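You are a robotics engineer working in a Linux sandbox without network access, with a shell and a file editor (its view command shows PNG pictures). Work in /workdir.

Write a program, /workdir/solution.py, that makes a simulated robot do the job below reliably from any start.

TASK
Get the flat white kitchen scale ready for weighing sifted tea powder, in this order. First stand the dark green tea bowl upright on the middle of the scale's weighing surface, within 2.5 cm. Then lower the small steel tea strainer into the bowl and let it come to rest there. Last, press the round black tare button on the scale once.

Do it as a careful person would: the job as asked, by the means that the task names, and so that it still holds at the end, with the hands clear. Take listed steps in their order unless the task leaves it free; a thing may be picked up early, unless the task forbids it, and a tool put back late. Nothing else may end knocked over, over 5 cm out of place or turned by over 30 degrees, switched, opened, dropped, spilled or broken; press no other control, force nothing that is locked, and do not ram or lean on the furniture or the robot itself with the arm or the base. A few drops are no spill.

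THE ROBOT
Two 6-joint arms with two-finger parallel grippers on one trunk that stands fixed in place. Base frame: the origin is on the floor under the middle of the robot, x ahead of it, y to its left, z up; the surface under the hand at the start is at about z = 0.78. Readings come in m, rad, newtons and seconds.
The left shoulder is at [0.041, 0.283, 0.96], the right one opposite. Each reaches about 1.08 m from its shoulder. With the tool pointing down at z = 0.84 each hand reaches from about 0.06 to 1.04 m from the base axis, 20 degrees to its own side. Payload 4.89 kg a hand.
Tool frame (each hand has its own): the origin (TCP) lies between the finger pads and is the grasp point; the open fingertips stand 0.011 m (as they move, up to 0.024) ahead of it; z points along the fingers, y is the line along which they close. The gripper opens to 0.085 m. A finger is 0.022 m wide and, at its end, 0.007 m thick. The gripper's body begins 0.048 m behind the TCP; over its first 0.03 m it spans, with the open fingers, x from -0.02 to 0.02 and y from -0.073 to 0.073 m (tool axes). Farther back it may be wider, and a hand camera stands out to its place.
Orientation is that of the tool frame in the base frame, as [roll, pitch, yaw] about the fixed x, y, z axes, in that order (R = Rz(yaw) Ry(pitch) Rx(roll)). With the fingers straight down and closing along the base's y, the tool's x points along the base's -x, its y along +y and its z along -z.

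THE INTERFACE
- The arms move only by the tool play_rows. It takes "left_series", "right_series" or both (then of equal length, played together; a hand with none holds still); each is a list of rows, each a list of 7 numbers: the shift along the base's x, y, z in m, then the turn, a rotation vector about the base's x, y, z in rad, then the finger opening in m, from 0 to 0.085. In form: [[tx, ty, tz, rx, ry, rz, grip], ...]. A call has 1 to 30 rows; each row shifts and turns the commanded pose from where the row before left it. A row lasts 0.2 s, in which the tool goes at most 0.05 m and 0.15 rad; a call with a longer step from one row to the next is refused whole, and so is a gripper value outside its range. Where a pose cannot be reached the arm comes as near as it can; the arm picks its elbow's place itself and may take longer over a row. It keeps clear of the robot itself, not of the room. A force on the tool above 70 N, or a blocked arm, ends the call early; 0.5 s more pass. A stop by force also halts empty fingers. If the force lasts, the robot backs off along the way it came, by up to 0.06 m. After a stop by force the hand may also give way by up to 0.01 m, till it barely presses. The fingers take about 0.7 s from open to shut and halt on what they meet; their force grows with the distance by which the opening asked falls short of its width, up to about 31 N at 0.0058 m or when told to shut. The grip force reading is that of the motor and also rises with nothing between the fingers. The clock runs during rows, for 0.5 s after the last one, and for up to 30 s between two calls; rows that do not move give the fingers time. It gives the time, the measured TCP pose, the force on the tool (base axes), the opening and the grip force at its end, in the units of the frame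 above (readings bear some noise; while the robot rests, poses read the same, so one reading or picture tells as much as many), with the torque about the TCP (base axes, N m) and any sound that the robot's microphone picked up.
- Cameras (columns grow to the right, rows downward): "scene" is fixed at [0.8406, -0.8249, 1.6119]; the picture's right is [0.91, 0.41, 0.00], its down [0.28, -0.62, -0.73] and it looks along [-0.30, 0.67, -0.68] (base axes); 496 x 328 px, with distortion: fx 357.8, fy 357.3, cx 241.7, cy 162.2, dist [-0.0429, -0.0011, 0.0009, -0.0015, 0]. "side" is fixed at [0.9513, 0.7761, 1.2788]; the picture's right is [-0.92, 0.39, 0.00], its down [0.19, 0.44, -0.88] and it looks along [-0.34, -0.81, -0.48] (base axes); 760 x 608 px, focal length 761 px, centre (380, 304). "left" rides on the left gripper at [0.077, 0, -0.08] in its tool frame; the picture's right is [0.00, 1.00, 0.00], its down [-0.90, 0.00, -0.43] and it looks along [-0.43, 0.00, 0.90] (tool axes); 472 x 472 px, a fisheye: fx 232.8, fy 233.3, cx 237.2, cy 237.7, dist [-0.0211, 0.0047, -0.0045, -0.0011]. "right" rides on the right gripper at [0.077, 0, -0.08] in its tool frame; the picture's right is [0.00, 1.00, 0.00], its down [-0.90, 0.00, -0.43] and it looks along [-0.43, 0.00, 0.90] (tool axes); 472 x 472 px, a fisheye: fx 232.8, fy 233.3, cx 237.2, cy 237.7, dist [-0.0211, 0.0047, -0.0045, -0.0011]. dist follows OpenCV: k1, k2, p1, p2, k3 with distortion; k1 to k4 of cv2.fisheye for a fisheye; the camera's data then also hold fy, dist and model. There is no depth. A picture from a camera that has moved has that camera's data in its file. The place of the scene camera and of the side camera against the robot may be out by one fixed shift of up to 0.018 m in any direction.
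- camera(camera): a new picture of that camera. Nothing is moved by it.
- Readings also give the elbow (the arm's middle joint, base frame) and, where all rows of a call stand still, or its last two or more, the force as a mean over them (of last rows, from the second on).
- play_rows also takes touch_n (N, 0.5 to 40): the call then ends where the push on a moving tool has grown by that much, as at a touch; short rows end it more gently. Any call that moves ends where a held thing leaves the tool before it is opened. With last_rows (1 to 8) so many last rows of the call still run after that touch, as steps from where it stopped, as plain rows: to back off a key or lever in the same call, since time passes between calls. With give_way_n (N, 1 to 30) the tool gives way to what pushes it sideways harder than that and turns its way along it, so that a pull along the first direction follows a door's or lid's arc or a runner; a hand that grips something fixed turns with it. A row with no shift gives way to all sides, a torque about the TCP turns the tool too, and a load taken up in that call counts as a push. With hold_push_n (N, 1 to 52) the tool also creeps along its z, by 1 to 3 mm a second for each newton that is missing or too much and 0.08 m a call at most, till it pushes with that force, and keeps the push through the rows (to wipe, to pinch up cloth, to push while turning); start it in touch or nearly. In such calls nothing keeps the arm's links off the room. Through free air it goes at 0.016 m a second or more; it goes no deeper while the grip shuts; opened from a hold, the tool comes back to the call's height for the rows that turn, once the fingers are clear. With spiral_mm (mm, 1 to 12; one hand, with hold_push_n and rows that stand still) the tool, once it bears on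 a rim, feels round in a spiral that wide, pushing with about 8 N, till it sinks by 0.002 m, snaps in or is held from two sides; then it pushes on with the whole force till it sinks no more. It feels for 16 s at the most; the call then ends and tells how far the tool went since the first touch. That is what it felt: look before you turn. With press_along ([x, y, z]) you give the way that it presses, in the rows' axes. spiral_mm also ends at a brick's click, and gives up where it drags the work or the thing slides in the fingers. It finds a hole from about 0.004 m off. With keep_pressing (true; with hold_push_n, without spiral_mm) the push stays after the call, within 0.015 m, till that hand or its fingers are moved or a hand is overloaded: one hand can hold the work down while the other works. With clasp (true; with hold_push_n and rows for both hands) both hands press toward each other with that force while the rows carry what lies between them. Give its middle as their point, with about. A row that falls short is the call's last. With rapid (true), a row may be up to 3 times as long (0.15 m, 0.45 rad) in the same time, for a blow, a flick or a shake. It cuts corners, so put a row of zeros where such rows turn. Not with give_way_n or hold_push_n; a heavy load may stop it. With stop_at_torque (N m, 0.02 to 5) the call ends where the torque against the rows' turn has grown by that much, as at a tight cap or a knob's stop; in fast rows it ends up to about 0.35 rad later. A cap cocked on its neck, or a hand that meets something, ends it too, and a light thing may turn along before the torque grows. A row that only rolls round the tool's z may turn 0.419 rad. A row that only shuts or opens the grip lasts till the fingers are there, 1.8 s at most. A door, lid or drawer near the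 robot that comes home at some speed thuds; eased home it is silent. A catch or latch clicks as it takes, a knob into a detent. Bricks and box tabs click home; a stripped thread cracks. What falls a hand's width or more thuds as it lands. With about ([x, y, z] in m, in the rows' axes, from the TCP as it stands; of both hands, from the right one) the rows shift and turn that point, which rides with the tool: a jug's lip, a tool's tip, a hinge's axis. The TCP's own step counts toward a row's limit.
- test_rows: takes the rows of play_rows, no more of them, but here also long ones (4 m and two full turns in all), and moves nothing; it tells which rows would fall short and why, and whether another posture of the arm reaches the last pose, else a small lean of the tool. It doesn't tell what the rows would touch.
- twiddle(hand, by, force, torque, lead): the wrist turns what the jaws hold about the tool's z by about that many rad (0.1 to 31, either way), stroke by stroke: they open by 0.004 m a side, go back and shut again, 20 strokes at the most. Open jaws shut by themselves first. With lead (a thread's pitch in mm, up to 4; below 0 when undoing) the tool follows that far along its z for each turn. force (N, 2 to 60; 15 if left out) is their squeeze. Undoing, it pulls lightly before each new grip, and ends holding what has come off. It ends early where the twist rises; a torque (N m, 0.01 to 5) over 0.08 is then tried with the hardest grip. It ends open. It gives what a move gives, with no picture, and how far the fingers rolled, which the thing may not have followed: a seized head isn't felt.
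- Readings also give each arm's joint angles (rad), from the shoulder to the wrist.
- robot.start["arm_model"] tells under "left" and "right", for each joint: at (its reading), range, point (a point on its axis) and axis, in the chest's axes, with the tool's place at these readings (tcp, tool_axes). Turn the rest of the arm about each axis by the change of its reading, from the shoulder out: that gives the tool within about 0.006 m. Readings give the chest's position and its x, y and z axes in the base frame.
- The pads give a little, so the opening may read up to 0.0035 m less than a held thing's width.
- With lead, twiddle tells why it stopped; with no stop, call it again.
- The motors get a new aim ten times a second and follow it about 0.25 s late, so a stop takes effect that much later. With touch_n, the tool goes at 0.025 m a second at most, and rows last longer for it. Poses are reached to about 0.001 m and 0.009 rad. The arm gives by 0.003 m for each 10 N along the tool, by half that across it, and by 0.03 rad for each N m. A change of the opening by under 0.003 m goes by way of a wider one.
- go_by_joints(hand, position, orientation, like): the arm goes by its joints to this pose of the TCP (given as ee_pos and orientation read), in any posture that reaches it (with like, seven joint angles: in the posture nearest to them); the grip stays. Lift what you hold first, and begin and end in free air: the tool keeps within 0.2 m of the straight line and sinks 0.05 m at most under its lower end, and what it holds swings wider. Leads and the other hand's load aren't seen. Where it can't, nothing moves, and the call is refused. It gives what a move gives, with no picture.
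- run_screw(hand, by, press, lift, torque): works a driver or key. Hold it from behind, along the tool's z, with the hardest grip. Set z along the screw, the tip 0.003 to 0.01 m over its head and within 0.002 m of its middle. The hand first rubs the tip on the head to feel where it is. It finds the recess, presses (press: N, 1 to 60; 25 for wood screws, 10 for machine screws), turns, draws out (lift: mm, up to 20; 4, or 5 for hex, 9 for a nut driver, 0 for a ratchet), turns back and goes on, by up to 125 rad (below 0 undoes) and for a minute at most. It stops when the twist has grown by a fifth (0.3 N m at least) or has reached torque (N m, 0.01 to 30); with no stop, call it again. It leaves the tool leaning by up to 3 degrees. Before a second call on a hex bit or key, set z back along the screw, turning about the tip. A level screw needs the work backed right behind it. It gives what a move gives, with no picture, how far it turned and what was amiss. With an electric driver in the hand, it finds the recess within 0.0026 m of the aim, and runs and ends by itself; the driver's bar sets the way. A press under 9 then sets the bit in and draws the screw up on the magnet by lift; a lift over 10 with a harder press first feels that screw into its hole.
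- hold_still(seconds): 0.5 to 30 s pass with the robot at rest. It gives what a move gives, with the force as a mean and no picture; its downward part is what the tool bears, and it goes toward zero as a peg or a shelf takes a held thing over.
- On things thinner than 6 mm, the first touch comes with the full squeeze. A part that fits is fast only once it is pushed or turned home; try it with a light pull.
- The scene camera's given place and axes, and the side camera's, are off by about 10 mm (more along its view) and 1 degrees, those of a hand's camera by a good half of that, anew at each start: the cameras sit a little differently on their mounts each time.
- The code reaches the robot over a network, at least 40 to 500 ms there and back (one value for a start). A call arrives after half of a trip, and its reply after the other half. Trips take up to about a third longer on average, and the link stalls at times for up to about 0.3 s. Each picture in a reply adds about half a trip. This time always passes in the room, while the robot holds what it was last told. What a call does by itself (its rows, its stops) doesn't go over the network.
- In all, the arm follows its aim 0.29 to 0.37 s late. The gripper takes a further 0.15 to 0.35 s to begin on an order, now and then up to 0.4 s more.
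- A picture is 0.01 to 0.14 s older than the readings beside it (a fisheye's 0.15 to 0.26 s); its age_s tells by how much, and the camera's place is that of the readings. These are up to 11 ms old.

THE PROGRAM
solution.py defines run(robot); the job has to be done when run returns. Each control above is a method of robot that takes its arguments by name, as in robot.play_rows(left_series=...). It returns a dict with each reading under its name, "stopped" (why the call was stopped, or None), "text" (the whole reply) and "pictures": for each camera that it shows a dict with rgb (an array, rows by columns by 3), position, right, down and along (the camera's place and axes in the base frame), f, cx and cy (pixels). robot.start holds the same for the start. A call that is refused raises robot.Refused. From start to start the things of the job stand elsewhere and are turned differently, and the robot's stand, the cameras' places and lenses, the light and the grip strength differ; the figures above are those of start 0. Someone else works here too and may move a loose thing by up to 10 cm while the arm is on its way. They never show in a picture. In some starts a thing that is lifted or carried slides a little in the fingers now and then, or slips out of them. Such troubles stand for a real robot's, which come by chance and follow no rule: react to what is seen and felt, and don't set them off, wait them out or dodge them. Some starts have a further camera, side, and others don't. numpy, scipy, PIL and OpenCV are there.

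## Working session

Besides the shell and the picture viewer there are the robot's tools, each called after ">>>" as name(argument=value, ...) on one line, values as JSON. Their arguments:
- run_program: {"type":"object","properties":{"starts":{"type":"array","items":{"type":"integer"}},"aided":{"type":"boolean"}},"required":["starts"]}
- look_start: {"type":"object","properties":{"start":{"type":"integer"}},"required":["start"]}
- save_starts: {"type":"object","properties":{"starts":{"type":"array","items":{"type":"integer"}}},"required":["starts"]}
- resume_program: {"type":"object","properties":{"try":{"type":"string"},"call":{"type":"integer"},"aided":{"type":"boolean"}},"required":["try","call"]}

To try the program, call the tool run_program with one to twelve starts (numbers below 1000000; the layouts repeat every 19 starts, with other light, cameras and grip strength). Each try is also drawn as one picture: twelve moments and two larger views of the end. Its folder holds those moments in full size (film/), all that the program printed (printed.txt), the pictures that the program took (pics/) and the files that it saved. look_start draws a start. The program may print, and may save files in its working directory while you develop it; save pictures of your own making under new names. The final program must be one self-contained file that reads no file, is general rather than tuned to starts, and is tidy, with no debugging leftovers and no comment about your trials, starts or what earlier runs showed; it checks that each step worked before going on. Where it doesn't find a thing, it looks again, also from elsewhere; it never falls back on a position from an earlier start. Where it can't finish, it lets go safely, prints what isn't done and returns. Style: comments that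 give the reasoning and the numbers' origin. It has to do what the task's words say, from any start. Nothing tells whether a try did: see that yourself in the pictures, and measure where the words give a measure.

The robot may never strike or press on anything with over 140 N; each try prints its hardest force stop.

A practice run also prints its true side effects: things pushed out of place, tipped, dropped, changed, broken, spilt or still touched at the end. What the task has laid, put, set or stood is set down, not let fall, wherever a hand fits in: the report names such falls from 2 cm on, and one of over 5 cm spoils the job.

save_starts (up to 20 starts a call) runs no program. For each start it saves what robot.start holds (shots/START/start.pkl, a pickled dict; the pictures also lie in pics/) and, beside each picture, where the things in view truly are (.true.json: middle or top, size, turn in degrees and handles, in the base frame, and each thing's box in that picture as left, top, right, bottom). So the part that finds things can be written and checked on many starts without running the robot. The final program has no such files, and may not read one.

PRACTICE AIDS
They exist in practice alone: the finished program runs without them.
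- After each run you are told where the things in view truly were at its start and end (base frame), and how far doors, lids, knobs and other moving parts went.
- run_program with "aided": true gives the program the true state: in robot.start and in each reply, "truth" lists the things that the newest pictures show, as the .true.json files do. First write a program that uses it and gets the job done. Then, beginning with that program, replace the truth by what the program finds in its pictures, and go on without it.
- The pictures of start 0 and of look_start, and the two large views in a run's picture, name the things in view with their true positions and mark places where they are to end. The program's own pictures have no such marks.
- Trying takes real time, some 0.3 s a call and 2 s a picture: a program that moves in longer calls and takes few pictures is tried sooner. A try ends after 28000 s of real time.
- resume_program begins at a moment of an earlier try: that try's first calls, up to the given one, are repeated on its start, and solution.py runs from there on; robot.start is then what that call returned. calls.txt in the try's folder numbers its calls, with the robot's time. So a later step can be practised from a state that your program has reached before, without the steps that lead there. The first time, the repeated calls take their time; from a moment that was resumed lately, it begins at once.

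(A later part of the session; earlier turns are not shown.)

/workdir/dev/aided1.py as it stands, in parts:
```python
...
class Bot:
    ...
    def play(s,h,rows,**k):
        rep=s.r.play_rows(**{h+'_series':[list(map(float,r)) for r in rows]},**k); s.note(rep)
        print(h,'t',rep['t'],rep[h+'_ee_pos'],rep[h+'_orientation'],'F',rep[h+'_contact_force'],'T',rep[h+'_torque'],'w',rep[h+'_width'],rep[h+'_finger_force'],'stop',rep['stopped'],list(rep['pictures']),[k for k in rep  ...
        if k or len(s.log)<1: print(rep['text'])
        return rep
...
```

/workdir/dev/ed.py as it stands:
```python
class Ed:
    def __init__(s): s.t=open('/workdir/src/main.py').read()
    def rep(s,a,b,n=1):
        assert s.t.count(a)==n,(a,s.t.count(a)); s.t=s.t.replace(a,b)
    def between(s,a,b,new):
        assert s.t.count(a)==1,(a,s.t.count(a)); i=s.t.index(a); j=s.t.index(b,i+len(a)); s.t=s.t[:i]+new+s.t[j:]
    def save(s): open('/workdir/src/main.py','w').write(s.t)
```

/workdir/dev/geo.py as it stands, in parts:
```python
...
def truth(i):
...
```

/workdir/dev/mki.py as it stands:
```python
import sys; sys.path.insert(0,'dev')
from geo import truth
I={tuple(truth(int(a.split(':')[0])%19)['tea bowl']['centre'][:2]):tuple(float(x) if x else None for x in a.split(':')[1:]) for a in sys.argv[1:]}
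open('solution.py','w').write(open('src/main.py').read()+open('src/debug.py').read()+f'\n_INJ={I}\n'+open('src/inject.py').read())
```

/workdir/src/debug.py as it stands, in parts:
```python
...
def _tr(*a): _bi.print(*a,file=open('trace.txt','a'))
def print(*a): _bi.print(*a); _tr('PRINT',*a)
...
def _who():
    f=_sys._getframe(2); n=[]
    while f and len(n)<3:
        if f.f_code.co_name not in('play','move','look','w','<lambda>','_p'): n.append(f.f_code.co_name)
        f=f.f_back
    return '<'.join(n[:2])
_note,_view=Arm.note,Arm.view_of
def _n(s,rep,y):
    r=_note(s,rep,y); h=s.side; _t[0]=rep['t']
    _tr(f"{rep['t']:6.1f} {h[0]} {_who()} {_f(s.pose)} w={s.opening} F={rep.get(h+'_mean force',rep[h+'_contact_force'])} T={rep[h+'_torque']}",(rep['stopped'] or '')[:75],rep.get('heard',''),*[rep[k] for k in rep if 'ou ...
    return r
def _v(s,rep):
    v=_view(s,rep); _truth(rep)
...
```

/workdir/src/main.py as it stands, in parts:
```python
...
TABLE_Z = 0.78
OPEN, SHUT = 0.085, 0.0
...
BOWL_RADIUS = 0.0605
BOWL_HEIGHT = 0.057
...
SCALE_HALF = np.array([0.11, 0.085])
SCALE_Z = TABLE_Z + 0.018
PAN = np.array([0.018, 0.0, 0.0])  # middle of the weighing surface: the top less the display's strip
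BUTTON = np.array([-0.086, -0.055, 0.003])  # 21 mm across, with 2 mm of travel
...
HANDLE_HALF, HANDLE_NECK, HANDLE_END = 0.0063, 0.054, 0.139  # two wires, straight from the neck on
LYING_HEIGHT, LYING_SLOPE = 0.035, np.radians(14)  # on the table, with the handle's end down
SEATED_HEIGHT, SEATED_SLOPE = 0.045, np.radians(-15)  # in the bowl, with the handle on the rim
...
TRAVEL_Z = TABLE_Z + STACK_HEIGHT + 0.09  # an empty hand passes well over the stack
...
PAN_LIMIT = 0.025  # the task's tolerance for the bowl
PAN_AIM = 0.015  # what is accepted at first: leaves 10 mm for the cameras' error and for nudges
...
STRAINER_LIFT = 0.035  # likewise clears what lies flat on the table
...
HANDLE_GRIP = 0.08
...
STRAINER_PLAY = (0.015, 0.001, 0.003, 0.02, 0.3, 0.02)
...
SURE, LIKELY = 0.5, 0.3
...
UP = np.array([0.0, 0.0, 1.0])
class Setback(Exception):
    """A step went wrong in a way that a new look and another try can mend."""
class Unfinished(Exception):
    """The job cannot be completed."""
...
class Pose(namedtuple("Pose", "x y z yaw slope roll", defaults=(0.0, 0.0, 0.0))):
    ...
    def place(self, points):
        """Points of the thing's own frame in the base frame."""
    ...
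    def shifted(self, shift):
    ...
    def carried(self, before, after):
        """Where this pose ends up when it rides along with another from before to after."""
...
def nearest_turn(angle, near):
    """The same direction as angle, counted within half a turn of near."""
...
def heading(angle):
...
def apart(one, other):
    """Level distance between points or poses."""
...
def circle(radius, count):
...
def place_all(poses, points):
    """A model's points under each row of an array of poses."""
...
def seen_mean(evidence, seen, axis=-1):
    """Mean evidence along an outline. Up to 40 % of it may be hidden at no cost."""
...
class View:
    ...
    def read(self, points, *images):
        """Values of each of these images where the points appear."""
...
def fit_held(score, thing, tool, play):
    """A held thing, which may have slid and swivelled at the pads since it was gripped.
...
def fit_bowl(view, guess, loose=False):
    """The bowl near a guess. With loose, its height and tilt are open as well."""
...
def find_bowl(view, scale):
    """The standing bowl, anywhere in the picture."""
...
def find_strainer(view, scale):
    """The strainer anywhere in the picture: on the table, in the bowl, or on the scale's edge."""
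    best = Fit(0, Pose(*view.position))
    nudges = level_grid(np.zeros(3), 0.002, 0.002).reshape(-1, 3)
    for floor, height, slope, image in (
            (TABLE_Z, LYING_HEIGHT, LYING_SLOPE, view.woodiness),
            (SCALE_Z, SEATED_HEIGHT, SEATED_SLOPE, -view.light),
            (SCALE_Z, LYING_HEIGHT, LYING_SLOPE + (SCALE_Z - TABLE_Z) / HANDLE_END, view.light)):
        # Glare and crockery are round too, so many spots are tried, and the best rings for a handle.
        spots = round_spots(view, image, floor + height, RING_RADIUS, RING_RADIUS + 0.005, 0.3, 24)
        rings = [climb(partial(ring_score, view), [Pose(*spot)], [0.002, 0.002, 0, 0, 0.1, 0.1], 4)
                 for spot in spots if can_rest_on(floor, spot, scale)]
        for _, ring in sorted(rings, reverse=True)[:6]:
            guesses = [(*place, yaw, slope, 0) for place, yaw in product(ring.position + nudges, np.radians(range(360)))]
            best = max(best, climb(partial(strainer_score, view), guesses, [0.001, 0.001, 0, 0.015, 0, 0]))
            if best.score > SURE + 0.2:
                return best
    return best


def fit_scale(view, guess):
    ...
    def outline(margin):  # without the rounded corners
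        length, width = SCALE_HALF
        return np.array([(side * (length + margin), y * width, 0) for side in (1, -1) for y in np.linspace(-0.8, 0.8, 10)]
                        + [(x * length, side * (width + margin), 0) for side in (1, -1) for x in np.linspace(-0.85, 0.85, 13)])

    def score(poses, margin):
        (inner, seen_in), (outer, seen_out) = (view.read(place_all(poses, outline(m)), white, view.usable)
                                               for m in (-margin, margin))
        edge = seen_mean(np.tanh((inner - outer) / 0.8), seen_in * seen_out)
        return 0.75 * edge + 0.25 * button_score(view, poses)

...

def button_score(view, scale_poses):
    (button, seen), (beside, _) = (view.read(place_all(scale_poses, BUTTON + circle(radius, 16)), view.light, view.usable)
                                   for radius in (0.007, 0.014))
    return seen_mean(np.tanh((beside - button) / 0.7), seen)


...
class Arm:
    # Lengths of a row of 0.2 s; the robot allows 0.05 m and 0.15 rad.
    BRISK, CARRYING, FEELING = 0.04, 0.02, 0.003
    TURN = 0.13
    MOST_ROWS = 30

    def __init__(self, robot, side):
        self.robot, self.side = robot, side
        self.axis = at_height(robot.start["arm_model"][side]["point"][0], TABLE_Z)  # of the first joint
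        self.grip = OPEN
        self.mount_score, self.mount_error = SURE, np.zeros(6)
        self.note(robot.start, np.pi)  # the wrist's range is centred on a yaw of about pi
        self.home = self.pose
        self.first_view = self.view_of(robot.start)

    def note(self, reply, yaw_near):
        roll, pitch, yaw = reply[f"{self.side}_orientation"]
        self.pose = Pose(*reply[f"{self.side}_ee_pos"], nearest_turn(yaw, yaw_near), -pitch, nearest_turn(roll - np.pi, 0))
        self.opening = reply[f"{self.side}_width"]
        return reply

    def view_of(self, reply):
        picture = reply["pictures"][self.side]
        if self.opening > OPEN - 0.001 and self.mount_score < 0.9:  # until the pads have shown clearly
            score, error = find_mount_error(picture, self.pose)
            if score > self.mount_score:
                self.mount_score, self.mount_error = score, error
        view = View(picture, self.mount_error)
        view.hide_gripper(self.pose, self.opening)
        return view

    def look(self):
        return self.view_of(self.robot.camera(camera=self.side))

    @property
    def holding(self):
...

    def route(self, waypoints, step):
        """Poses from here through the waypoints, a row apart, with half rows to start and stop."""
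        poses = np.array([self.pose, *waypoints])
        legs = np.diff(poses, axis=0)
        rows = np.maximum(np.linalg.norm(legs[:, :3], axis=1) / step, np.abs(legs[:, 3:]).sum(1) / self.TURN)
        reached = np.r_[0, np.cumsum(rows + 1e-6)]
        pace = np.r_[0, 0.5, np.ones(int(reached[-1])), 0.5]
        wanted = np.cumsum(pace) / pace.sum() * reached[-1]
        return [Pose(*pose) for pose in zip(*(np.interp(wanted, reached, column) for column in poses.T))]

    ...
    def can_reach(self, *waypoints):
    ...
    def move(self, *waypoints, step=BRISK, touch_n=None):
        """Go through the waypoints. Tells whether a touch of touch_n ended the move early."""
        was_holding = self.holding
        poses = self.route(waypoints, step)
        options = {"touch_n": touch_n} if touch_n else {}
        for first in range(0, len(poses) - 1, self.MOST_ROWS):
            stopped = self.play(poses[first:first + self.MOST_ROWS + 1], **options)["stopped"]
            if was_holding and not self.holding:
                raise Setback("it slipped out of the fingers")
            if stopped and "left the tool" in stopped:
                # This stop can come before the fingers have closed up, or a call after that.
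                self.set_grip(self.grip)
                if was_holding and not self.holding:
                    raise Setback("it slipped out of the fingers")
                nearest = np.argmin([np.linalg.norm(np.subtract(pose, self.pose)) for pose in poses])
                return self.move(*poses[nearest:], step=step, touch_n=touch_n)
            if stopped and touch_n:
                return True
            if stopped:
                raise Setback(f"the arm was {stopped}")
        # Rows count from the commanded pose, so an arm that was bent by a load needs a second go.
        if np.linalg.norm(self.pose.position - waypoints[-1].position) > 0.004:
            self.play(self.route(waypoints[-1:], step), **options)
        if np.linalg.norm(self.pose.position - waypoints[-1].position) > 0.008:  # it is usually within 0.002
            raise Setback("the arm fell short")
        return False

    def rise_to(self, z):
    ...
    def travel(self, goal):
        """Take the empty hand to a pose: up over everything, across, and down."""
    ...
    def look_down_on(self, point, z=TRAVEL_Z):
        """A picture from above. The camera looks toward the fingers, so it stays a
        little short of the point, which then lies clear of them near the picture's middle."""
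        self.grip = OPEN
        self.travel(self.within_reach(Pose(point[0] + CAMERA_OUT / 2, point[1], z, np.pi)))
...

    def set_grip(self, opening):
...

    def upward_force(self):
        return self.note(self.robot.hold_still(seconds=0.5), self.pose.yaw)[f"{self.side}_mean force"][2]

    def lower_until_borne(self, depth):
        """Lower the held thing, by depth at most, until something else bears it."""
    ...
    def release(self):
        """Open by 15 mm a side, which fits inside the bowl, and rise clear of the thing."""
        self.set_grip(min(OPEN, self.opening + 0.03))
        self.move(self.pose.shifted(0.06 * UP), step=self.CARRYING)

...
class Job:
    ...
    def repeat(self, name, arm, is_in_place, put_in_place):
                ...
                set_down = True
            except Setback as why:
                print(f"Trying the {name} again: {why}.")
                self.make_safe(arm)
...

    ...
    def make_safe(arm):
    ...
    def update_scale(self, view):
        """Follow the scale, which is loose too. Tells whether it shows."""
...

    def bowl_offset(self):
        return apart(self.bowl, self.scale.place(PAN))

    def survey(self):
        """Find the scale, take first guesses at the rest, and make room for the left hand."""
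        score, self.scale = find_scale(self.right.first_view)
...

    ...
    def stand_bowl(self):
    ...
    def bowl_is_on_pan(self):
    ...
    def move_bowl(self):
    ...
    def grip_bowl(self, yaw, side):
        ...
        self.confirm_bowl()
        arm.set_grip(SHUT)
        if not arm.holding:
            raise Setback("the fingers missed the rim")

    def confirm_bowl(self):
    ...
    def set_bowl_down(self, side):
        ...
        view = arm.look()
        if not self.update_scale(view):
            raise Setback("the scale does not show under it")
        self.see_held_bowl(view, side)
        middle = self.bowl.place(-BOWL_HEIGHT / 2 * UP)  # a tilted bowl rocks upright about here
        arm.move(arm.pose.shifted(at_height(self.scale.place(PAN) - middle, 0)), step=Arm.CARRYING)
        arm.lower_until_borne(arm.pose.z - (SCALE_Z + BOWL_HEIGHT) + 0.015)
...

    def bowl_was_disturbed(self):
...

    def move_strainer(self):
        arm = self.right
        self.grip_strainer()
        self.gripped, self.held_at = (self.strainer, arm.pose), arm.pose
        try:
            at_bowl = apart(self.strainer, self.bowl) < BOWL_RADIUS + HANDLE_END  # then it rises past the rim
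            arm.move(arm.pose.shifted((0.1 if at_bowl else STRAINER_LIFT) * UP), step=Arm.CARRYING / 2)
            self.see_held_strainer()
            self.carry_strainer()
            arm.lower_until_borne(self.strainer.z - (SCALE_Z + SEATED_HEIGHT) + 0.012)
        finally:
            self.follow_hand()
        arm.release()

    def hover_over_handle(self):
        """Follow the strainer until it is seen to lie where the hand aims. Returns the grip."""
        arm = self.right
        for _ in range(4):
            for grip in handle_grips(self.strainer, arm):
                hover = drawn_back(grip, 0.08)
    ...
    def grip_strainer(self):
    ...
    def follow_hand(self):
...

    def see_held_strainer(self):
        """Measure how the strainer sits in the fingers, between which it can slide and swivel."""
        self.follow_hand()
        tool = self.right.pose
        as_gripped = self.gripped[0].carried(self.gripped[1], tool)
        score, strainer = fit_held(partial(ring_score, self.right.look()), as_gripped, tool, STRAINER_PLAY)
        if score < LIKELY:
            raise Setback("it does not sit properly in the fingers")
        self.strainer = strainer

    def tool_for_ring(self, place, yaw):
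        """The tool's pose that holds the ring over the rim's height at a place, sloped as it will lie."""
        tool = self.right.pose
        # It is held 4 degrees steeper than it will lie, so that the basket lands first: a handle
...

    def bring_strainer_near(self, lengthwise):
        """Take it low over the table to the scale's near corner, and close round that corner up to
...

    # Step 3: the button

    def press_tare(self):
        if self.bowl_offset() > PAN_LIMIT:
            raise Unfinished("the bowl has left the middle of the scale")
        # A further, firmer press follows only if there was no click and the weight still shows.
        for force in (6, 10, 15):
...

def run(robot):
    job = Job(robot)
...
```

```bash
cd /workdir && cat > /tmp/e1.py <<'E'
import sys; sys.path.insert(0,'dev')
from ed import Ed
e=Ed()
# --- loss of a held thing is noticed in every reading
e.rep('''        self.grip = OPEN
        self.mount_score,''','''        self.grip, self.holding = OPEN, False
        self.mount_score,''')
e.rep('''    MOST_ROWS = 30

''','''    MOST_ROWS = 30
    EMPTY = 0.002  # empty fingers shut to 0; the thinnest thing held, the bowl's wall, is 5 mm thick

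''')
e.between('''    def note(self, reply, yaw_near):''','''    def view_of(''','''    def note(self, reply, yaw_near):
        """Take over a reply's readings. Each of them can show that the held thing is gone."""
        roll, pitch, yaw = reply[f"{self.side}_orientation"]
        self.pose = Pose(*reply[f"{self.side}_ee_pos"],
                         nearest_turn(yaw, yaw_near), -pitch, nearest_turn(roll - np.pi, 0))
        self.opening = reply[f"{self.side}_width"]
        if self.holding and self.opening < self.EMPTY:
            self.holding = False
            raise Setback("it slipped out of the fingers")
        return reply

''')
e.between('''    def look(self):''','''    def route(''','''    def look(self):
        return self.view_of(self.note(self.robot.camera(camera=self.side), self.pose.yaw))

''')
e.rep('''        was_holding = self.holding
''','')
e.rep('''            if was_holding and not self.holding:
                raise Setback("it slipped out of the fingers")
            if stopped and "left the tool" in stopped:
                # This stop can come before the fingers have closed up, or a call after that.
                self.set_grip(self.grip)
                if was_holding and not self.holding:
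                    raise Setback("it slipped out of the fingers")
''','''            if stopped and "left the tool" in stopped:
                # This stop can come before the fingers have closed up, or a call after that. So they
                # get time to show the loss, and the move goes on if they don't.
                self.set_grip(self.grip)
''')
e.rep('''    def upward_force(self):''','''    def grasp(self):
        self.set_grip(SHUT)
        if self.opening < self.EMPTY:
            raise Setback("the fingers missed it")
        self.holding = True

    def upward_force(self):''')
e.rep('''        self.set_grip(min(OPEN, self.opening + 0.03))
''','''        self.holding = False
        self.set_grip(min(OPEN, self.opening + 0.03))
''')
e.rep('''        arm.set_grip(SHUT)
        if not arm.holding:
            raise Setback("the fingers missed the rim")
''','''        arm.grasp()
''')
e.rep('''        arm.set_grip(SHUT)
        if not arm.holding:
            raise Setback("the fingers missed the handle")
''','''        arm.grasp()
''')
e.rep('''        """A picture from above. The camera looks toward the fingers, so it stays a
        little short of the point, which then lies clear of them near the picture's middle."""''',
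'''        """A picture from above. The camera looks toward the fingers, so it stays a little short
        of the point, which then lies clear of them near the picture's middle."""''')
# --- long lines
e.rep('''            guesses = [(*place, yaw, slope, 0) for place, yaw in product(ring.position + nudges, np.radians(range(360)))]
''','''            guesses = [(*place, yaw, slope, 0) for place in ring.position + nudges for yaw in np.radians(range(360))]
''')
e.between('''        return np.array([(side * (length + margin)''','''    def score(poses, margin):''','''        ends = [(side * (length + margin), y * width, 0) for side in (1, -1) for y in np.linspace(-0.8, 0.8, 10)]
        flanks = [(x * length, side * (width + margin), 0) for side in (1, -1) for x in np.linspace(-0.85, 0.85, 13)]
        return np.array(ends + flanks)

''')
e.between('''def button_score(view, scale_poses):''','''    return seen_mean(np.tanh((beside''','''def button_score(view, poses):
    """How well the button shows as a dark spot, for poses of the scale."""
    (button, seen), (beside, _) = (view.read(place_all(poses, BUTTON + circle(radius, 16)), view.light, view.usable)
                                   for radius in (0.007, 0.014))
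''')
# --- the strainer may also hang level on the rim
e.rep('''    """The strainer anywhere in the picture: on the table, in the bowl, or on the scale's edge."""''',
'''    """The strainer anywhere in the picture: on the table, deep in the bowl, hung level in the bowl
    by its lug and handle, or across the scale's edge."""''')
e.rep('''            (SCALE_Z, SEATED_HEIGHT, SEATED_SLOPE, -view.light),
''','''            (SCALE_Z, SEATED_HEIGHT, SEATED_SLOPE, -view.light),
            (SCALE_Z, BOWL_HEIGHT, 0, -view.light),
''')
# --- job
e.rep('''    def bowl_offset(self):
        return apart(self.bowl, self.scale.place(PAN))
''','''    def update_bowl_and_scale(self, view):
        self.update_scale(view)
        score, bowl = find_bowl(view, self.scale)
        if score > SURE:
            self.bowl = bowl

    def bowl_offset(self):
        return apart(self.bowl, self.scale.place(PAN))

    def require_bowl_on_pan(self):
        if self.bowl_offset() > PAN_LIMIT:
            raise Unfinished("the bowl has left the middle of the scale")
''')
e.rep('''        self.update_scale(view)
        score, bowl = find_bowl(view, self.scale)
        if score > SURE:
            self.bowl = bowl
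        return apart(self.strainer''','''        self.update_bowl_and_scale(view)
        return apart(self.strainer''')
e.rep('''        """Find the scale, take first guesses at the rest, and make room for the left hand."""''',
'''        """Find the scale, choose where to look first for the rest, and make room for the left hand."""''')
e.between('''    def see_held_strainer(self):''','''    def tool_for_ring(''','''    def see_held_strainer(self):
        """Measure how the strainer sits in the fingers, where it can slide and swivel. Returns the view."""
        view = self.right.look()
        self.follow_hand()
        tool = self.right.pose
        as_gripped = self.gripped[0].carried(self.gripped[1], tool)
        score, strainer = fit_held(partial(ring_score, view), as_gripped, tool, STRAINER_PLAY)
        if score < LIKELY:
            raise Setback("it does not sit properly in the fingers")
        self.strainer = strainer
        return view

''')
e.between('''    def move_strainer(self):''','''    def hover_over_handle(''','''    def move_strainer(self):
        arm = self.right
        self.grip_strainer()
        self.gripped, self.held_at = (self.strainer, arm.pose), arm.pose
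        try:
            at_bowl = apart(self.strainer, self.bowl) < BOWL_RADIUS + HANDLE_END  # then it rises past the rim
            arm.move(arm.pose.shifted((0.1 if at_bowl else STRAINER_LIFT) * UP), step=Arm.CARRYING / 2)
            self.see_held_strainer()
            if not at_bowl:
                self.bring_strainer_near()
            if not self.hang_strainer_over_bowl():  # it draws back, which lets the left hand see to the bowl
                self.bring_strainer_near()
                self.hang_strainer_over_bowl()
            arm.lower_until_borne(self.strainer.z - (SCALE_Z + SEATED_HEIGHT) + 0.012)
        finally:
            self.follow_hand()
        arm.release()

''')
e.between('''    def bring_strainer_near(self, lengthwise):''','''    # Step 3: the button''','''    def lengthwise(self):
        """The heading of the scale's long axis, away from the robot."""
        return nearest_turn(2 * self.scale.yaw, 0) / 2

    def bring_strainer_near(self):
        """Take it low over the table to the scale's near corner, and close round that corner up to
        the bowl. It passes 6 cm from the button, which it must not hit if it slips."""
        arm, lengthwise = self.right, self.lengthwise()
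        corner = self.scale._replace(yaw=lengthwise).place([*(-SCALE_HALF - [0.09, 0.05]), 0])
        beside_bowl = -2 * BOWL_RADIUS * heading(lengthwise + np.radians(60))
        raised = arm.pose.shifted(max(0, TABLE_Z + LYING_HEIGHT + STRAINER_LIFT - self.strainer.z) * UP)
        for yaw in lengthwise + np.radians([45, 55, 70, 90]):  # the handle trails as far as the wrist allows
            x, y, _ = corner - HANDLE_GRIP * heading(yaw)
            at_corner = raised._replace(x=x, y=y, yaw=yaw)
            at_bowl = self.tool_for_ring(self.bowl.position + beside_bowl, yaw)
            if arm.can_reach(at_corner._replace(yaw=yaw - 0.1), at_bowl._replace(yaw=yaw - 0.1)):
                break
        arm.move(raised, at_corner, step=Arm.CARRYING)
        if self.bowl_was_disturbed():
            print("The bowl has been moved; it is put back first.")
            self.stand_bowl()
        self.see_held_strainer()
        arm.move(self.tool_for_ring(self.bowl.position + beside_bowl, yaw), step=Arm.CARRYING)
        self.see_held_strainer()

    def hang_strainer_over_bowl(self):
        """Hold it over its seat with the handle across the scale's right flank, clear of the button.
        Tells whether the bowl shows under it."""
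        yaw = self.lengthwise() + np.pi / 2
        # 4 mm past the middle the basket lies deepest, and its lug is still clear of the wall.
        seat = self.bowl.position + 0.004 * heading(yaw)
        for _ in range(3):  # until it is seen to hang there
            self.right.move(self.tool_for_ring(seat, yaw), step=Arm.CARRYING)
            view = self.see_held_strainer()
            if apart(self.strainer, seat) < 0.003:
                break
        score, bowl = fit_bowl(view, self.bowl)
        return score > SURE - 0.05 and apart(bowl, self.bowl) < PAN_AIM  # the strainer hides part of the rim

''')
e.rep('''        if self.bowl_offset() > PAN_LIMIT:
            raise Unfinished("the bowl has left the middle of the scale")
        # A further''','''        self.require_bowl_on_pan()
        # A further''')
i=e.t.index('def run(robot):')
e.t=e.t[:i].rstrip('\n')+'''

    def stand_clear(self):
        """Raise the hand, and see from there that the bowl has stayed where it was put."""
        self.right.rise_to(TRAVEL_Z)
        self.update_bowl_and_scale(self.right.look())
        self.require_bowl_on_pan()


def run(robot):
    job = Job(robot)
    to_do = {"stand the bowl on the scale": job.stand_bowl,
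             "rest the strainer in the bowl": job.seat_strainer,
             "press the tare button": job.press_tare,
             "leave everything in place with the hands clear": job.stand_clear}
    try:
        job.survey()
        for name, step in list(to_do.items()):
            step()
            del to_do[name]
    except (Unfinished, Setback, robot.Refused) as why:
        for arm in (job.left, job.right):
            job.make_safe(arm)
        print(f"Stopped, because {why}. Not done: {', '.join(to_do)}.")
    else:
        print(f"Done: the bowl stands {1000 * job.bowl_offset():.0f} mm from the middle of the scale, "
              "the strainer rests in it, and tare is pressed.")
'''
e.rep('''            except Setback as why:
                print(f"While the''','''            except (Setback, arm.robot.Refused) as why:
                print(f"While the''')
e.save()
E
python3 /tmp/e1.py && awk 'length>120{print FILENAME": "FNR": "length}' src/main.py
python3 - <<'E'
t=open('/workdir/src/debug.py').read()
t=t.replace('''    r=_note(s,rep,y); h=s.side; _t[0]=rep['t']
    _tr(''','''    try: return _note(s,rep,y)
    finally: _n2(s,rep)
def _n2(s,rep):
    h=s.side; _t[0]=rep['t']
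    if not rep.get('pictures') or rep['stopped']: _tr(''').replace('''k for k in''','k for k in').replace("if 'out of reach' in k])\n    return r\n","if 'out of reach' in k])\n").replace("'<lambda>','_p')","'<lambda>','_p','_n')")
open('/workdir/src/debug.py','w').write(t)
E
sed -n 18,30p src/debug.py | cut -c1-200
cat > src/inject_bowl.py <<'E'

# ======== development: the left hand displaces the standing bowl, before or after the check at the corner ========
_dist=Job.bowl_was_disturbed; _once=[True]
def _shove(j,shift):
    global PAN
    keep=(PAN,j.bowl,j.left.pose); PAN=PAN+shift
    j.bowl_is_on_pan(); j.move_bowl(); PAN,j.bowl=keep[:2]; j.left.grip=OPEN; j.left.travel(keep[2]); print('shoved',shift)
def _d(j):
    if not _once[0]: return _dist(j)
    _once[0]=False
    if int(1000*_c0[0])%2: _shove(j,np.array([-.02,.035,0])); return _dist(j)
    r=_dist(j); _shove(j,np.array([-.03,.03,0])); return r
Job.bowl_was_disturbed=_d
_init0=Job.__init__; _c0=[0]
def _i0(s,robot): _init0(s,robot); _c0[0]=_T['tea bowl']['centre'][0]+1e-6; print('mode',int(1000*_c0[0])%2)
Job.__init__=_i0
E
cat src/main.py src/debug.py src/inject_bowl.py > solution.py; python3 -c "import solution"; python3 - <<'E'
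import sys; sys.path.insert(0,'dev')
from geo import truth
print([(s,round(truth(s)['tea bowl']['centre'][0]*1000)%2) for s in range(8)])
E
```

```text
_note,_view=Arm.note,Arm.view_of
def _n(s,rep,y):
    try: return _note(s,rep,y)
    finally: _n2(s,rep)
def _n2(s,rep):
    h=s.side; _t[0]=rep['t']
    if not rep.get('pictures') or rep['stopped']: _tr(f"{rep['t']:6.1f} {h[0]} {_who()} {_f(s.pose)} w={s.opening} F={rep.get(h+'_mean force',rep[h+'_contact_force'])} T={rep[h+'_torque']}",(rep['stop
def _v(s,rep):
    v=_view(s,rep); _truth(rep)
    _LOG.append(dict(tag=_who(),cam=s.side,pic=rep['pictures'][s.side],mount=s.mount_error,pose=tuple(s.pose),opening=s.opening,truth=dict(_T),t=_t[0]))
    _tr('   look',len(_LOG)-1,s.side,round(s.mount_score,2),*[(n[4:],_T[n]['centre'],_T[n]['yaw'],_T[n]['tilt']) for n in('tea bowl','tea strainer') if n in _T])
    return v
Arm.note,Arm.view_of=_n,_v
[(0, 1), (1, 0), (2, 0), (3, 1), (4, 1), (5, 1), (6, 1), (7, 0)]
```

>>> run_program(starts=[0,1], aided=true)

```text
start 0: the program crashed; ended at 3 s after 2 calls; force stops 0; side effects: none; picture: runs/012_start0/film.png
truly, at the start (base frame, m): tea bowl middle [0.857, 0.331, 0.81], turned -13.0 degrees; kitchen scale pan top [0.698, -0.08, 0.798], turned -90.0 degrees; tea strainer middle [0.287, -0.505, 0.804], turned 76.0 degrees; kitchen scale tare button middle [0.594, -0.135, 0.799], slid to -0.0 (shut 0.0, open 0.002); plastic cup middle [0.632, 0.229, 0.926], turned -90.0 degrees; plastic cup middle [0.632, 0.229, 0.921], turned -90.0 degrees; plastic cup middle [0.632, 0.229, 0.916], turned -90.0 degrees; plastic cup middle [0.632, 0.229, 0.911], turned -90.0 degrees; plastic cup middle [0.632, 0.229, 0.906], turned -90.0 degrees; plastic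 cup middle [0.632, 0.229, 0.901], turned -90.0 degrees; plastic cup middle [0.632, 0.229, 0.896], turned -90.0 degrees; plastic cup middle [0.632, 0.229, 0.891], turned -90.0 degrees; plastic cup middle [0.632, 0.229, 0.886], turned -90.0 degrees; plastic cup middle [0.632, 0.229, 0.881], turned -90.0 degrees; plastic cup middle [0.632, 0.229, 0.876], turned -90.0 degrees; plastic cup middle [0.632, 0.229, 0.872], turned -90.0 degrees
truly, at the end (base frame, m): tea bowl middle [0.857, 0.331, 0.81], turned -13.0 degrees; kitchen scale pan top [0.698, -0.08, 0.798], turned -90.0 degrees; tea strainer middle [0.287, -0.505, 0.804], turned 76.0 degrees; kitchen scale tare button middle [0.594, -0.135, 0.799], slid to -0.0 (shut 0.0, open 0.002); plastic cup middle [0.632, 0.229, 0.926], turned -90.0 degrees; plastic cup middle [0.632, 0.229, 0.921], turned -90.0 degrees; plastic cup middle [0.632, 0.229, 0.916], turned -90.0 degrees; plastic cup middle [0.632, 0.229, 0.911], turned -90.0 degrees; plastic cup middle [0.632, 0.229, 0.906], turned -90.0 degrees; plastic cup middle [0.632, 0.229, 0.901], turned -90.0 degrees; plastic cup middle [0.632, 0.229, 0.896], turned -90.0 degrees; plastic cup middle [0.632, 0.229, 0.891], turned -90.0 degrees; plastic cup middle [0.632, 0.229, 0.886], turned -90.0 degrees; plastic cup middle [0.632, 0.229, 0.881], turned -90.0 degrees; plastic cup middle [0.632, 0.229, 0.876], turned -90.0 degrees; plastic cup middle [0.632, 0.229, 0.872], turned -90.0 degrees
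truly, parts that move: kitchen scale tare button slides from 0 (shut) to 2 (open) mm: -0 at the start, -0 to -0 on the way, -0 at the end
mode 1
Traceback (most recent call last):
  File "solution.py", line 1210, in _n
    try: return _note(s,rep,y)
                ~~~~~^^^^^^^^^
  File "solution.py", line 570, in note
    roll, pitch, yaw = reply[f"{self.side}_orientation"]
                       ~~~~~^^^^^^^^^^^^^^^^^^^^^^^^^^^^
KeyError: 'right_orientation'

During handling of the above exception, another exception occurred:

Traceback (most recent call last):
  File "solution.py", line 1236, in run
    try: _run(robot)
         ~~~~^^^^^^^
  File "solution.py", line 1180, in run
    job.survey()
    ~~~~~~~~~~^^
  File "solution.py", line 890, in survey
    score, strainer = find_strainer(self.right.look_down_on(self.strainer), self.scale)
                                    ~~~~~~~~~~~~~~~~~~~~~~~^^^^^^^^^^^^^^^
  File "solution.py", line 664, in look_down_on
    return self.look()
           ~~~~~~~~~^^
  File "solution.py", line 590, in look
    return self.view_of(self.note(self.robot.camera(camera=self.side), self.pose.yaw))
                        ~~~~~~~~~^^^^^^^^^^^^^^^^^^^^^^^^^^^^^^^^^^^^^^^^^^^^^^^^^^^^
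  File "solution.py", line 1211, in _n
    finally: _n2(s,rep)
             ~~~^^^^^^^
  File "solution.py", line 1213, in _n2
    h=s.side; _t[0]=rep['t']
                    ~~~^^^^^
KeyError: 't'

start 1: the program crashed; ended at 4 s after 2 calls; force stops 0; side effects: none; picture: runs/012_start1/film.png
truly, at the start (base frame, m): tea bowl middle [0.9, 0.389, 0.81], turned 102.0 degrees; kitchen scale pan top [0.748, -0.03, 0.798], turned -90.0 degrees; tea strainer middle [0.49, -0.37, 0.804], turned -145.0 degrees; kitchen scale tare button middle [0.644, -0.085, 0.799], slid to -0.0 (shut 0.0, open 0.002); plastic cup middle [0.682, 0.279, 0.926], turned -90.0 degrees; plastic cup middle [0.682, 0.279, 0.921], turned -90.0 degrees; plastic cup middle [0.682, 0.279, 0.916], turned -90.0 degrees; plastic cup middle [0.682, 0.279, 0.911], turned -90.0 degrees; kitchen scale middle [0.73, -0.03, 0.789], turned -90.0 degrees; plastic cup middle [0.682, 0.279, 0.906], turned -90.0 degrees; plastic cup middle [0.682, 0.279, 0.901], turned -90.0 degrees; plastic cup middle [0.682, 0.279, 0.896], turned -90.0 degrees; plastic glove middle [0.709, -0.282, 0.782], its own corners [[0.602, -0.222, 0.78], [0.59, -0.365, 0.78], [0.726, -0.405, 0.796], [0.814, -0.217, 0.79]], 100% lying open; plastic cup middle [0.682, 0.279, 0.891], turned -90.0 degrees; plastic glove middle [0.716, -0.291, 0.78], its own corners [[0.588, -0.24, 0.78], [0.604, -0.385, 0.78], [0.748, -0.42, 0.781], [0.862, -0.246, 0.78]], 100% lying open; plastic cup middle [0.682, 0.279, 0.886], turned -90.0 degrees
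truly, at the end (base frame, m): tea bowl middle [0.9, 0.389, 0.81], turned 102.0 degrees; kitchen scale pan top [0.748, -0.03, 0.798], turned -90.0 degrees; tea strainer middle [0.49, -0.37, 0.804], turned -145.0 degrees; kitchen scale tare button middle [0.644, -0.085, 0.799], slid to -0.0 (shut 0.0, open 0.002); plastic cup middle [0.682, 0.279, 0.926], turned -90.0 degrees; plastic cup middle [0.682, 0.279, 0.921], turned -90.0 degrees; plastic cup middle [0.682, 0.279, 0.916], turned -90.0 degrees; plastic cup middle [0.682, 0.279, 0.911], turned -90.0 degrees; plastic cup middle [0.682, 0.279, 0.906], turned -90.0 degrees; plastic cup middle [0.682, 0.279, 0.901], turned -90.0 degrees; plastic cup middle [0.682, 0.279, 0.896], turned -90.0 degrees; plastic cup middle [0.682, 0.279, 0.891], turned -90.0 degrees; plastic cup middle [0.682, 0.279, 0.886], turned -90.0 degrees; plastic cup middle [0.682, 0.279, 0.881], turned -90.0 degrees; plastic cup middle [0.682, 0.279, 0.876], turned -90.0 degrees; plastic cup middle [0.682, 0.279, 0.872], turned -90.0 degrees
truly, parts that move: kitchen scale tare button slides from 0 (shut) to 2 (open) mm: -0 at the start, -0 to -0 on the way, -0 at the end
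mode 0
Traceback (most recent call last):
  File "solution.py", line 1210, in _n
    try: return _note(s,rep,y)
                ~~~~~^^^^^^^^^
  File "solution.py", line 570, in note
    roll, pitch, yaw = reply[f"{self.side}_orientation"]
                       ~~~~~^^^^^^^^^^^^^^^^^^^^^^^^^^^^
KeyError: 'right_orientation'

During handling of the above exception, another exception occurred:

Traceback (most recent call last):
  File "solution.py", line 1236, in run
    try: _run(robot)
         ~~~~^^^^^^^
  File "solution.py", line 1180, in run
    job.survey()
    ~~~~~~~~~~^^
  File "solution.py", line 890, in survey
    score, strainer = find_strainer(self.right.look_down_on(self.strainer), self.scale)
                                    ~~~~~~~~~~~~~~~~~~~~~~~^^^^^^^^^^^^^^^
  File "solution.py", line 664, in look_down_on
    return self.look()
           ~~~~~~~~~^^
  File "solution.py", line 590, in look
    return self.view_of(self.note(self.robot.camera(camera=self.side), self.pose.yaw))
                        ~~~~~~~~~^^^^^^^^^^^^^^^^^^^^^^^^^^^^^^^^^^^^^^^^^^^^^^^^^^^^
  File "solution.py", line 1211, in _n
    finally: _n2(s,rep)
             ~~~^^^^^^^
  File "solution.py", line 1213, in _n2
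    h=s.side; _t[0]=rep['t']
                    ~~~^^^^^
KeyError: 't'
```

```bash
cd /workdir && python3 - <<'E'
import sys; sys.path.insert(0,'dev')
from ed import Ed
e=Ed()
e.rep('self.view_of(self.note(self.robot.camera(camera=self.side), self.pose.yaw))','self.view_of(self.robot.camera(camera=self.side))')
e.save()
t=open('src/debug.py').read().replace("if not rep.get('pictures') or rep['stopped']: _tr(","_tr(")
open('src/debug.py','w').write(t)
E
cat src/main.py src/debug.py src/inject_bowl.py > solution.py; python3 -c "import solution"
```

```text
(no output)
```

>>> run_program(starts=[0,1], aided=true)

```text
start 0: the program ran to its end; ended at 192 s after 123 calls; force stops 0; side effects: none; picture: runs/013_start0/film.png
truly, at the start (base frame, m): tea bowl middle [0.857, 0.331, 0.81], turned -13.0 degrees; kitchen scale pan top [0.698, -0.08, 0.798], turned -90.0 degrees; tea strainer middle [0.287, -0.505, 0.804], turned 76.0 degrees; kitchen scale tare button middle [0.594, -0.135, 0.799], slid to -0.0 (shut 0.0, open 0.002); plastic cup middle [0.632, 0.229, 0.926], turned -90.0 degrees; plastic cup middle [0.632, 0.229, 0.921], turned -90.0 degrees; plastic cup middle [0.632, 0.229, 0.916], turned -90.0 degrees; plastic cup middle [0.632, 0.229, 0.911], turned -90.0 degrees; plastic cup middle [0.632, 0.229, 0.906], turned -90.0 degrees; plastic cup middle [0.632, 0.229, 0.901], turned -90.0 degrees; plastic cup middle [0.632, 0.229, 0.896], turned -90.0 degrees; plastic cup middle [0.632, 0.229, 0.891], turned -90.0 degrees; plastic cup middle [0.632, 0.229, 0.886], turned -90.0 degrees; plastic cup middle [0.632, 0.229, 0.881], turned -90.0 degrees; plastic cup middle [0.632, 0.229, 0.876], turned -90.0 degrees; plastic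 cup middle [0.632, 0.229, 0.872], turned -90.0 degrees
truly, at the end (base frame, m): tea bowl middle [0.699, -0.078, 0.828], turned -38.0 degrees; kitchen scale pan top [0.698, -0.08, 0.798], turned -90.0 degrees; tea strainer middle [0.699, -0.126, 0.856], turned 90.0 degrees; kitchen scale tare button middle [0.594, -0.135, 0.799], slid to -0.0 (shut 0.0, open 0.002); plastic cup middle [0.632, 0.229, 0.926], turned -90.0 degrees; plastic cup middle [0.632, 0.229, 0.921], turned -90.0 degrees; plastic cup middle [0.632, 0.229, 0.916], turned -90.0 degrees; plastic cup middle [0.632, 0.229, 0.911], turned -90.0 degrees; plastic cup middle [0.632, 0.229, 0.906], turned -90.0 degrees; plastic cup middle [0.632, 0.229, 0.901], turned -90.0 degrees; plastic cup middle [0.632, 0.229, 0.896], turned -90.0 degrees; plastic cup middle [0.632, 0.229, 0.891], turned -90.0 degrees; plastic cup middle [0.632, 0.229, 0.886], turned -90.0 degrees; plastic cup middle [0.632, 0.229, 0.881], turned -90.0 degrees; plastic cup middle [0.632, 0.229, 0.876], turned -90.0 degrees; plastic cup middle [0.632, 0.229, 0.872], turned -90.0 degrees
truly, parts that move: kitchen scale tare button slides from 0 (shut) to 2 (open) mm: -0 at the start, -0 to -0 on the way, -0 at the end
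mode 1
shoved [-0.02   0.035  0.   ]
The bowl has been moved; it is put back first.
Done: the bowl stands 3 mm from the middle of the scale, the strainer rests in it, and tare is pressed.

start 1: the program ran to its end; ended at 221 s after 140 calls; force stops 0; side effects: none; picture: runs/013_start1/film.png
truly, at the start (base frame, m): tea bowl middle [0.9, 0.389, 0.81], turned 102.0 degrees; kitchen scale pan top [0.748, -0.03, 0.798], turned -90.0 degrees; tea strainer middle [0.49, -0.37, 0.804], turned -145.0 degrees; kitchen scale tare button middle [0.644, -0.085, 0.799], slid to -0.0 (shut 0.0, open 0.002); plastic cup middle [0.682, 0.279, 0.926], turned -90.0 degrees; plastic cup middle [0.682, 0.279, 0.921], turned -90.0 degrees; plastic cup middle [0.682, 0.279, 0.916], turned -90.0 degrees; plastic cup middle [0.682, 0.279, 0.911], turned -90.0 degrees; kitchen scale middle [0.73, -0.03, 0.789], turned -90.0 degrees; plastic cup middle [0.682, 0.279, 0.906], turned -90.0 degrees; plastic cup middle [0.682, 0.279, 0.901], turned -90.0 degrees; plastic cup middle [0.682, 0.279, 0.896], turned -90.0 degrees; plastic glove middle [0.709, -0.282, 0.782], its own corners [[0.602, -0.222, 0.78], [0.59, -0.365, 0.78], [0.726, -0.405, 0.796], [0.814, -0.217, 0.79]], 100% lying open; plastic cup middle [0.682, 0.279, 0.891], turned -90.0 degrees; plastic glove middle [0.716, -0.291, 0.78], its own corners [[0.588, -0.24, 0.78], [0.604, -0.385, 0.78], [0.748, -0.42, 0.781], [0.862, -0.246, 0.78]], 100% lying open; plastic cup middle [0.682, 0.279, 0.886], turned -90.0 degrees
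truly, at the end (base frame, m): tea bowl middle [0.751, -0.033, 0.828], turned -17.0 degrees; kitchen scale pan top [0.748, -0.03, 0.798], turned -90.0 degrees; tea strainer middle [0.751, -0.079, 0.855], turned 90.0 degrees; kitchen scale tare button middle [0.644, -0.085, 0.799], slid to -0.0 (shut 0.0, open 0.002); plastic cup middle [0.682, 0.279, 0.926], turned -90.0 degrees; plastic cup middle [0.682, 0.279, 0.921], turned -90.0 degrees; plastic cup middle [0.682, 0.279, 0.916], turned -90.0 degrees; plastic cup middle [0.682, 0.279, 0.911], turned -90.0 degrees; plastic cup middle [0.682, 0.279, 0.906], turned -90.0 degrees; plastic cup middle [0.682, 0.279, 0.901], turned -90.0 degrees; plastic cup middle [0.682, 0.279, 0.896], turned -90.0 degrees; plastic cup middle [0.682, 0.279, 0.891], turned -90.0 degrees; plastic cup middle [0.682, 0.279, 0.886], turned -90.0 degrees; plastic cup middle [0.682, 0.279, 0.881], turned -90.0 degrees; plastic cup middle [0.682, 0.279, 0.876], turned -90.0 degrees; plastic cup middle [0.682, 0.279, 0.872], turned -90.0 degrees
truly, parts that move: kitchen scale tare button slides from 0 (shut) to 2 (open) mm: -0 at the start, -0 to -0 on the way, -0 at the end
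mode 0
Trying the bowl again: it is no longer where it was.
shoved [-0.03  0.03  0.  ]
The bowl has been moved; it is put back first.
Done: the bowl stands 6 mm from the middle of the scale, the strainer rests in it, and tare is pressed.
```

```bash
cd /workdir && python3 dev/mki.py 2::0.2 4::0.14 6::0.08 7::0.012 && python3 -c "import solution"
```

```text
(no output)
```

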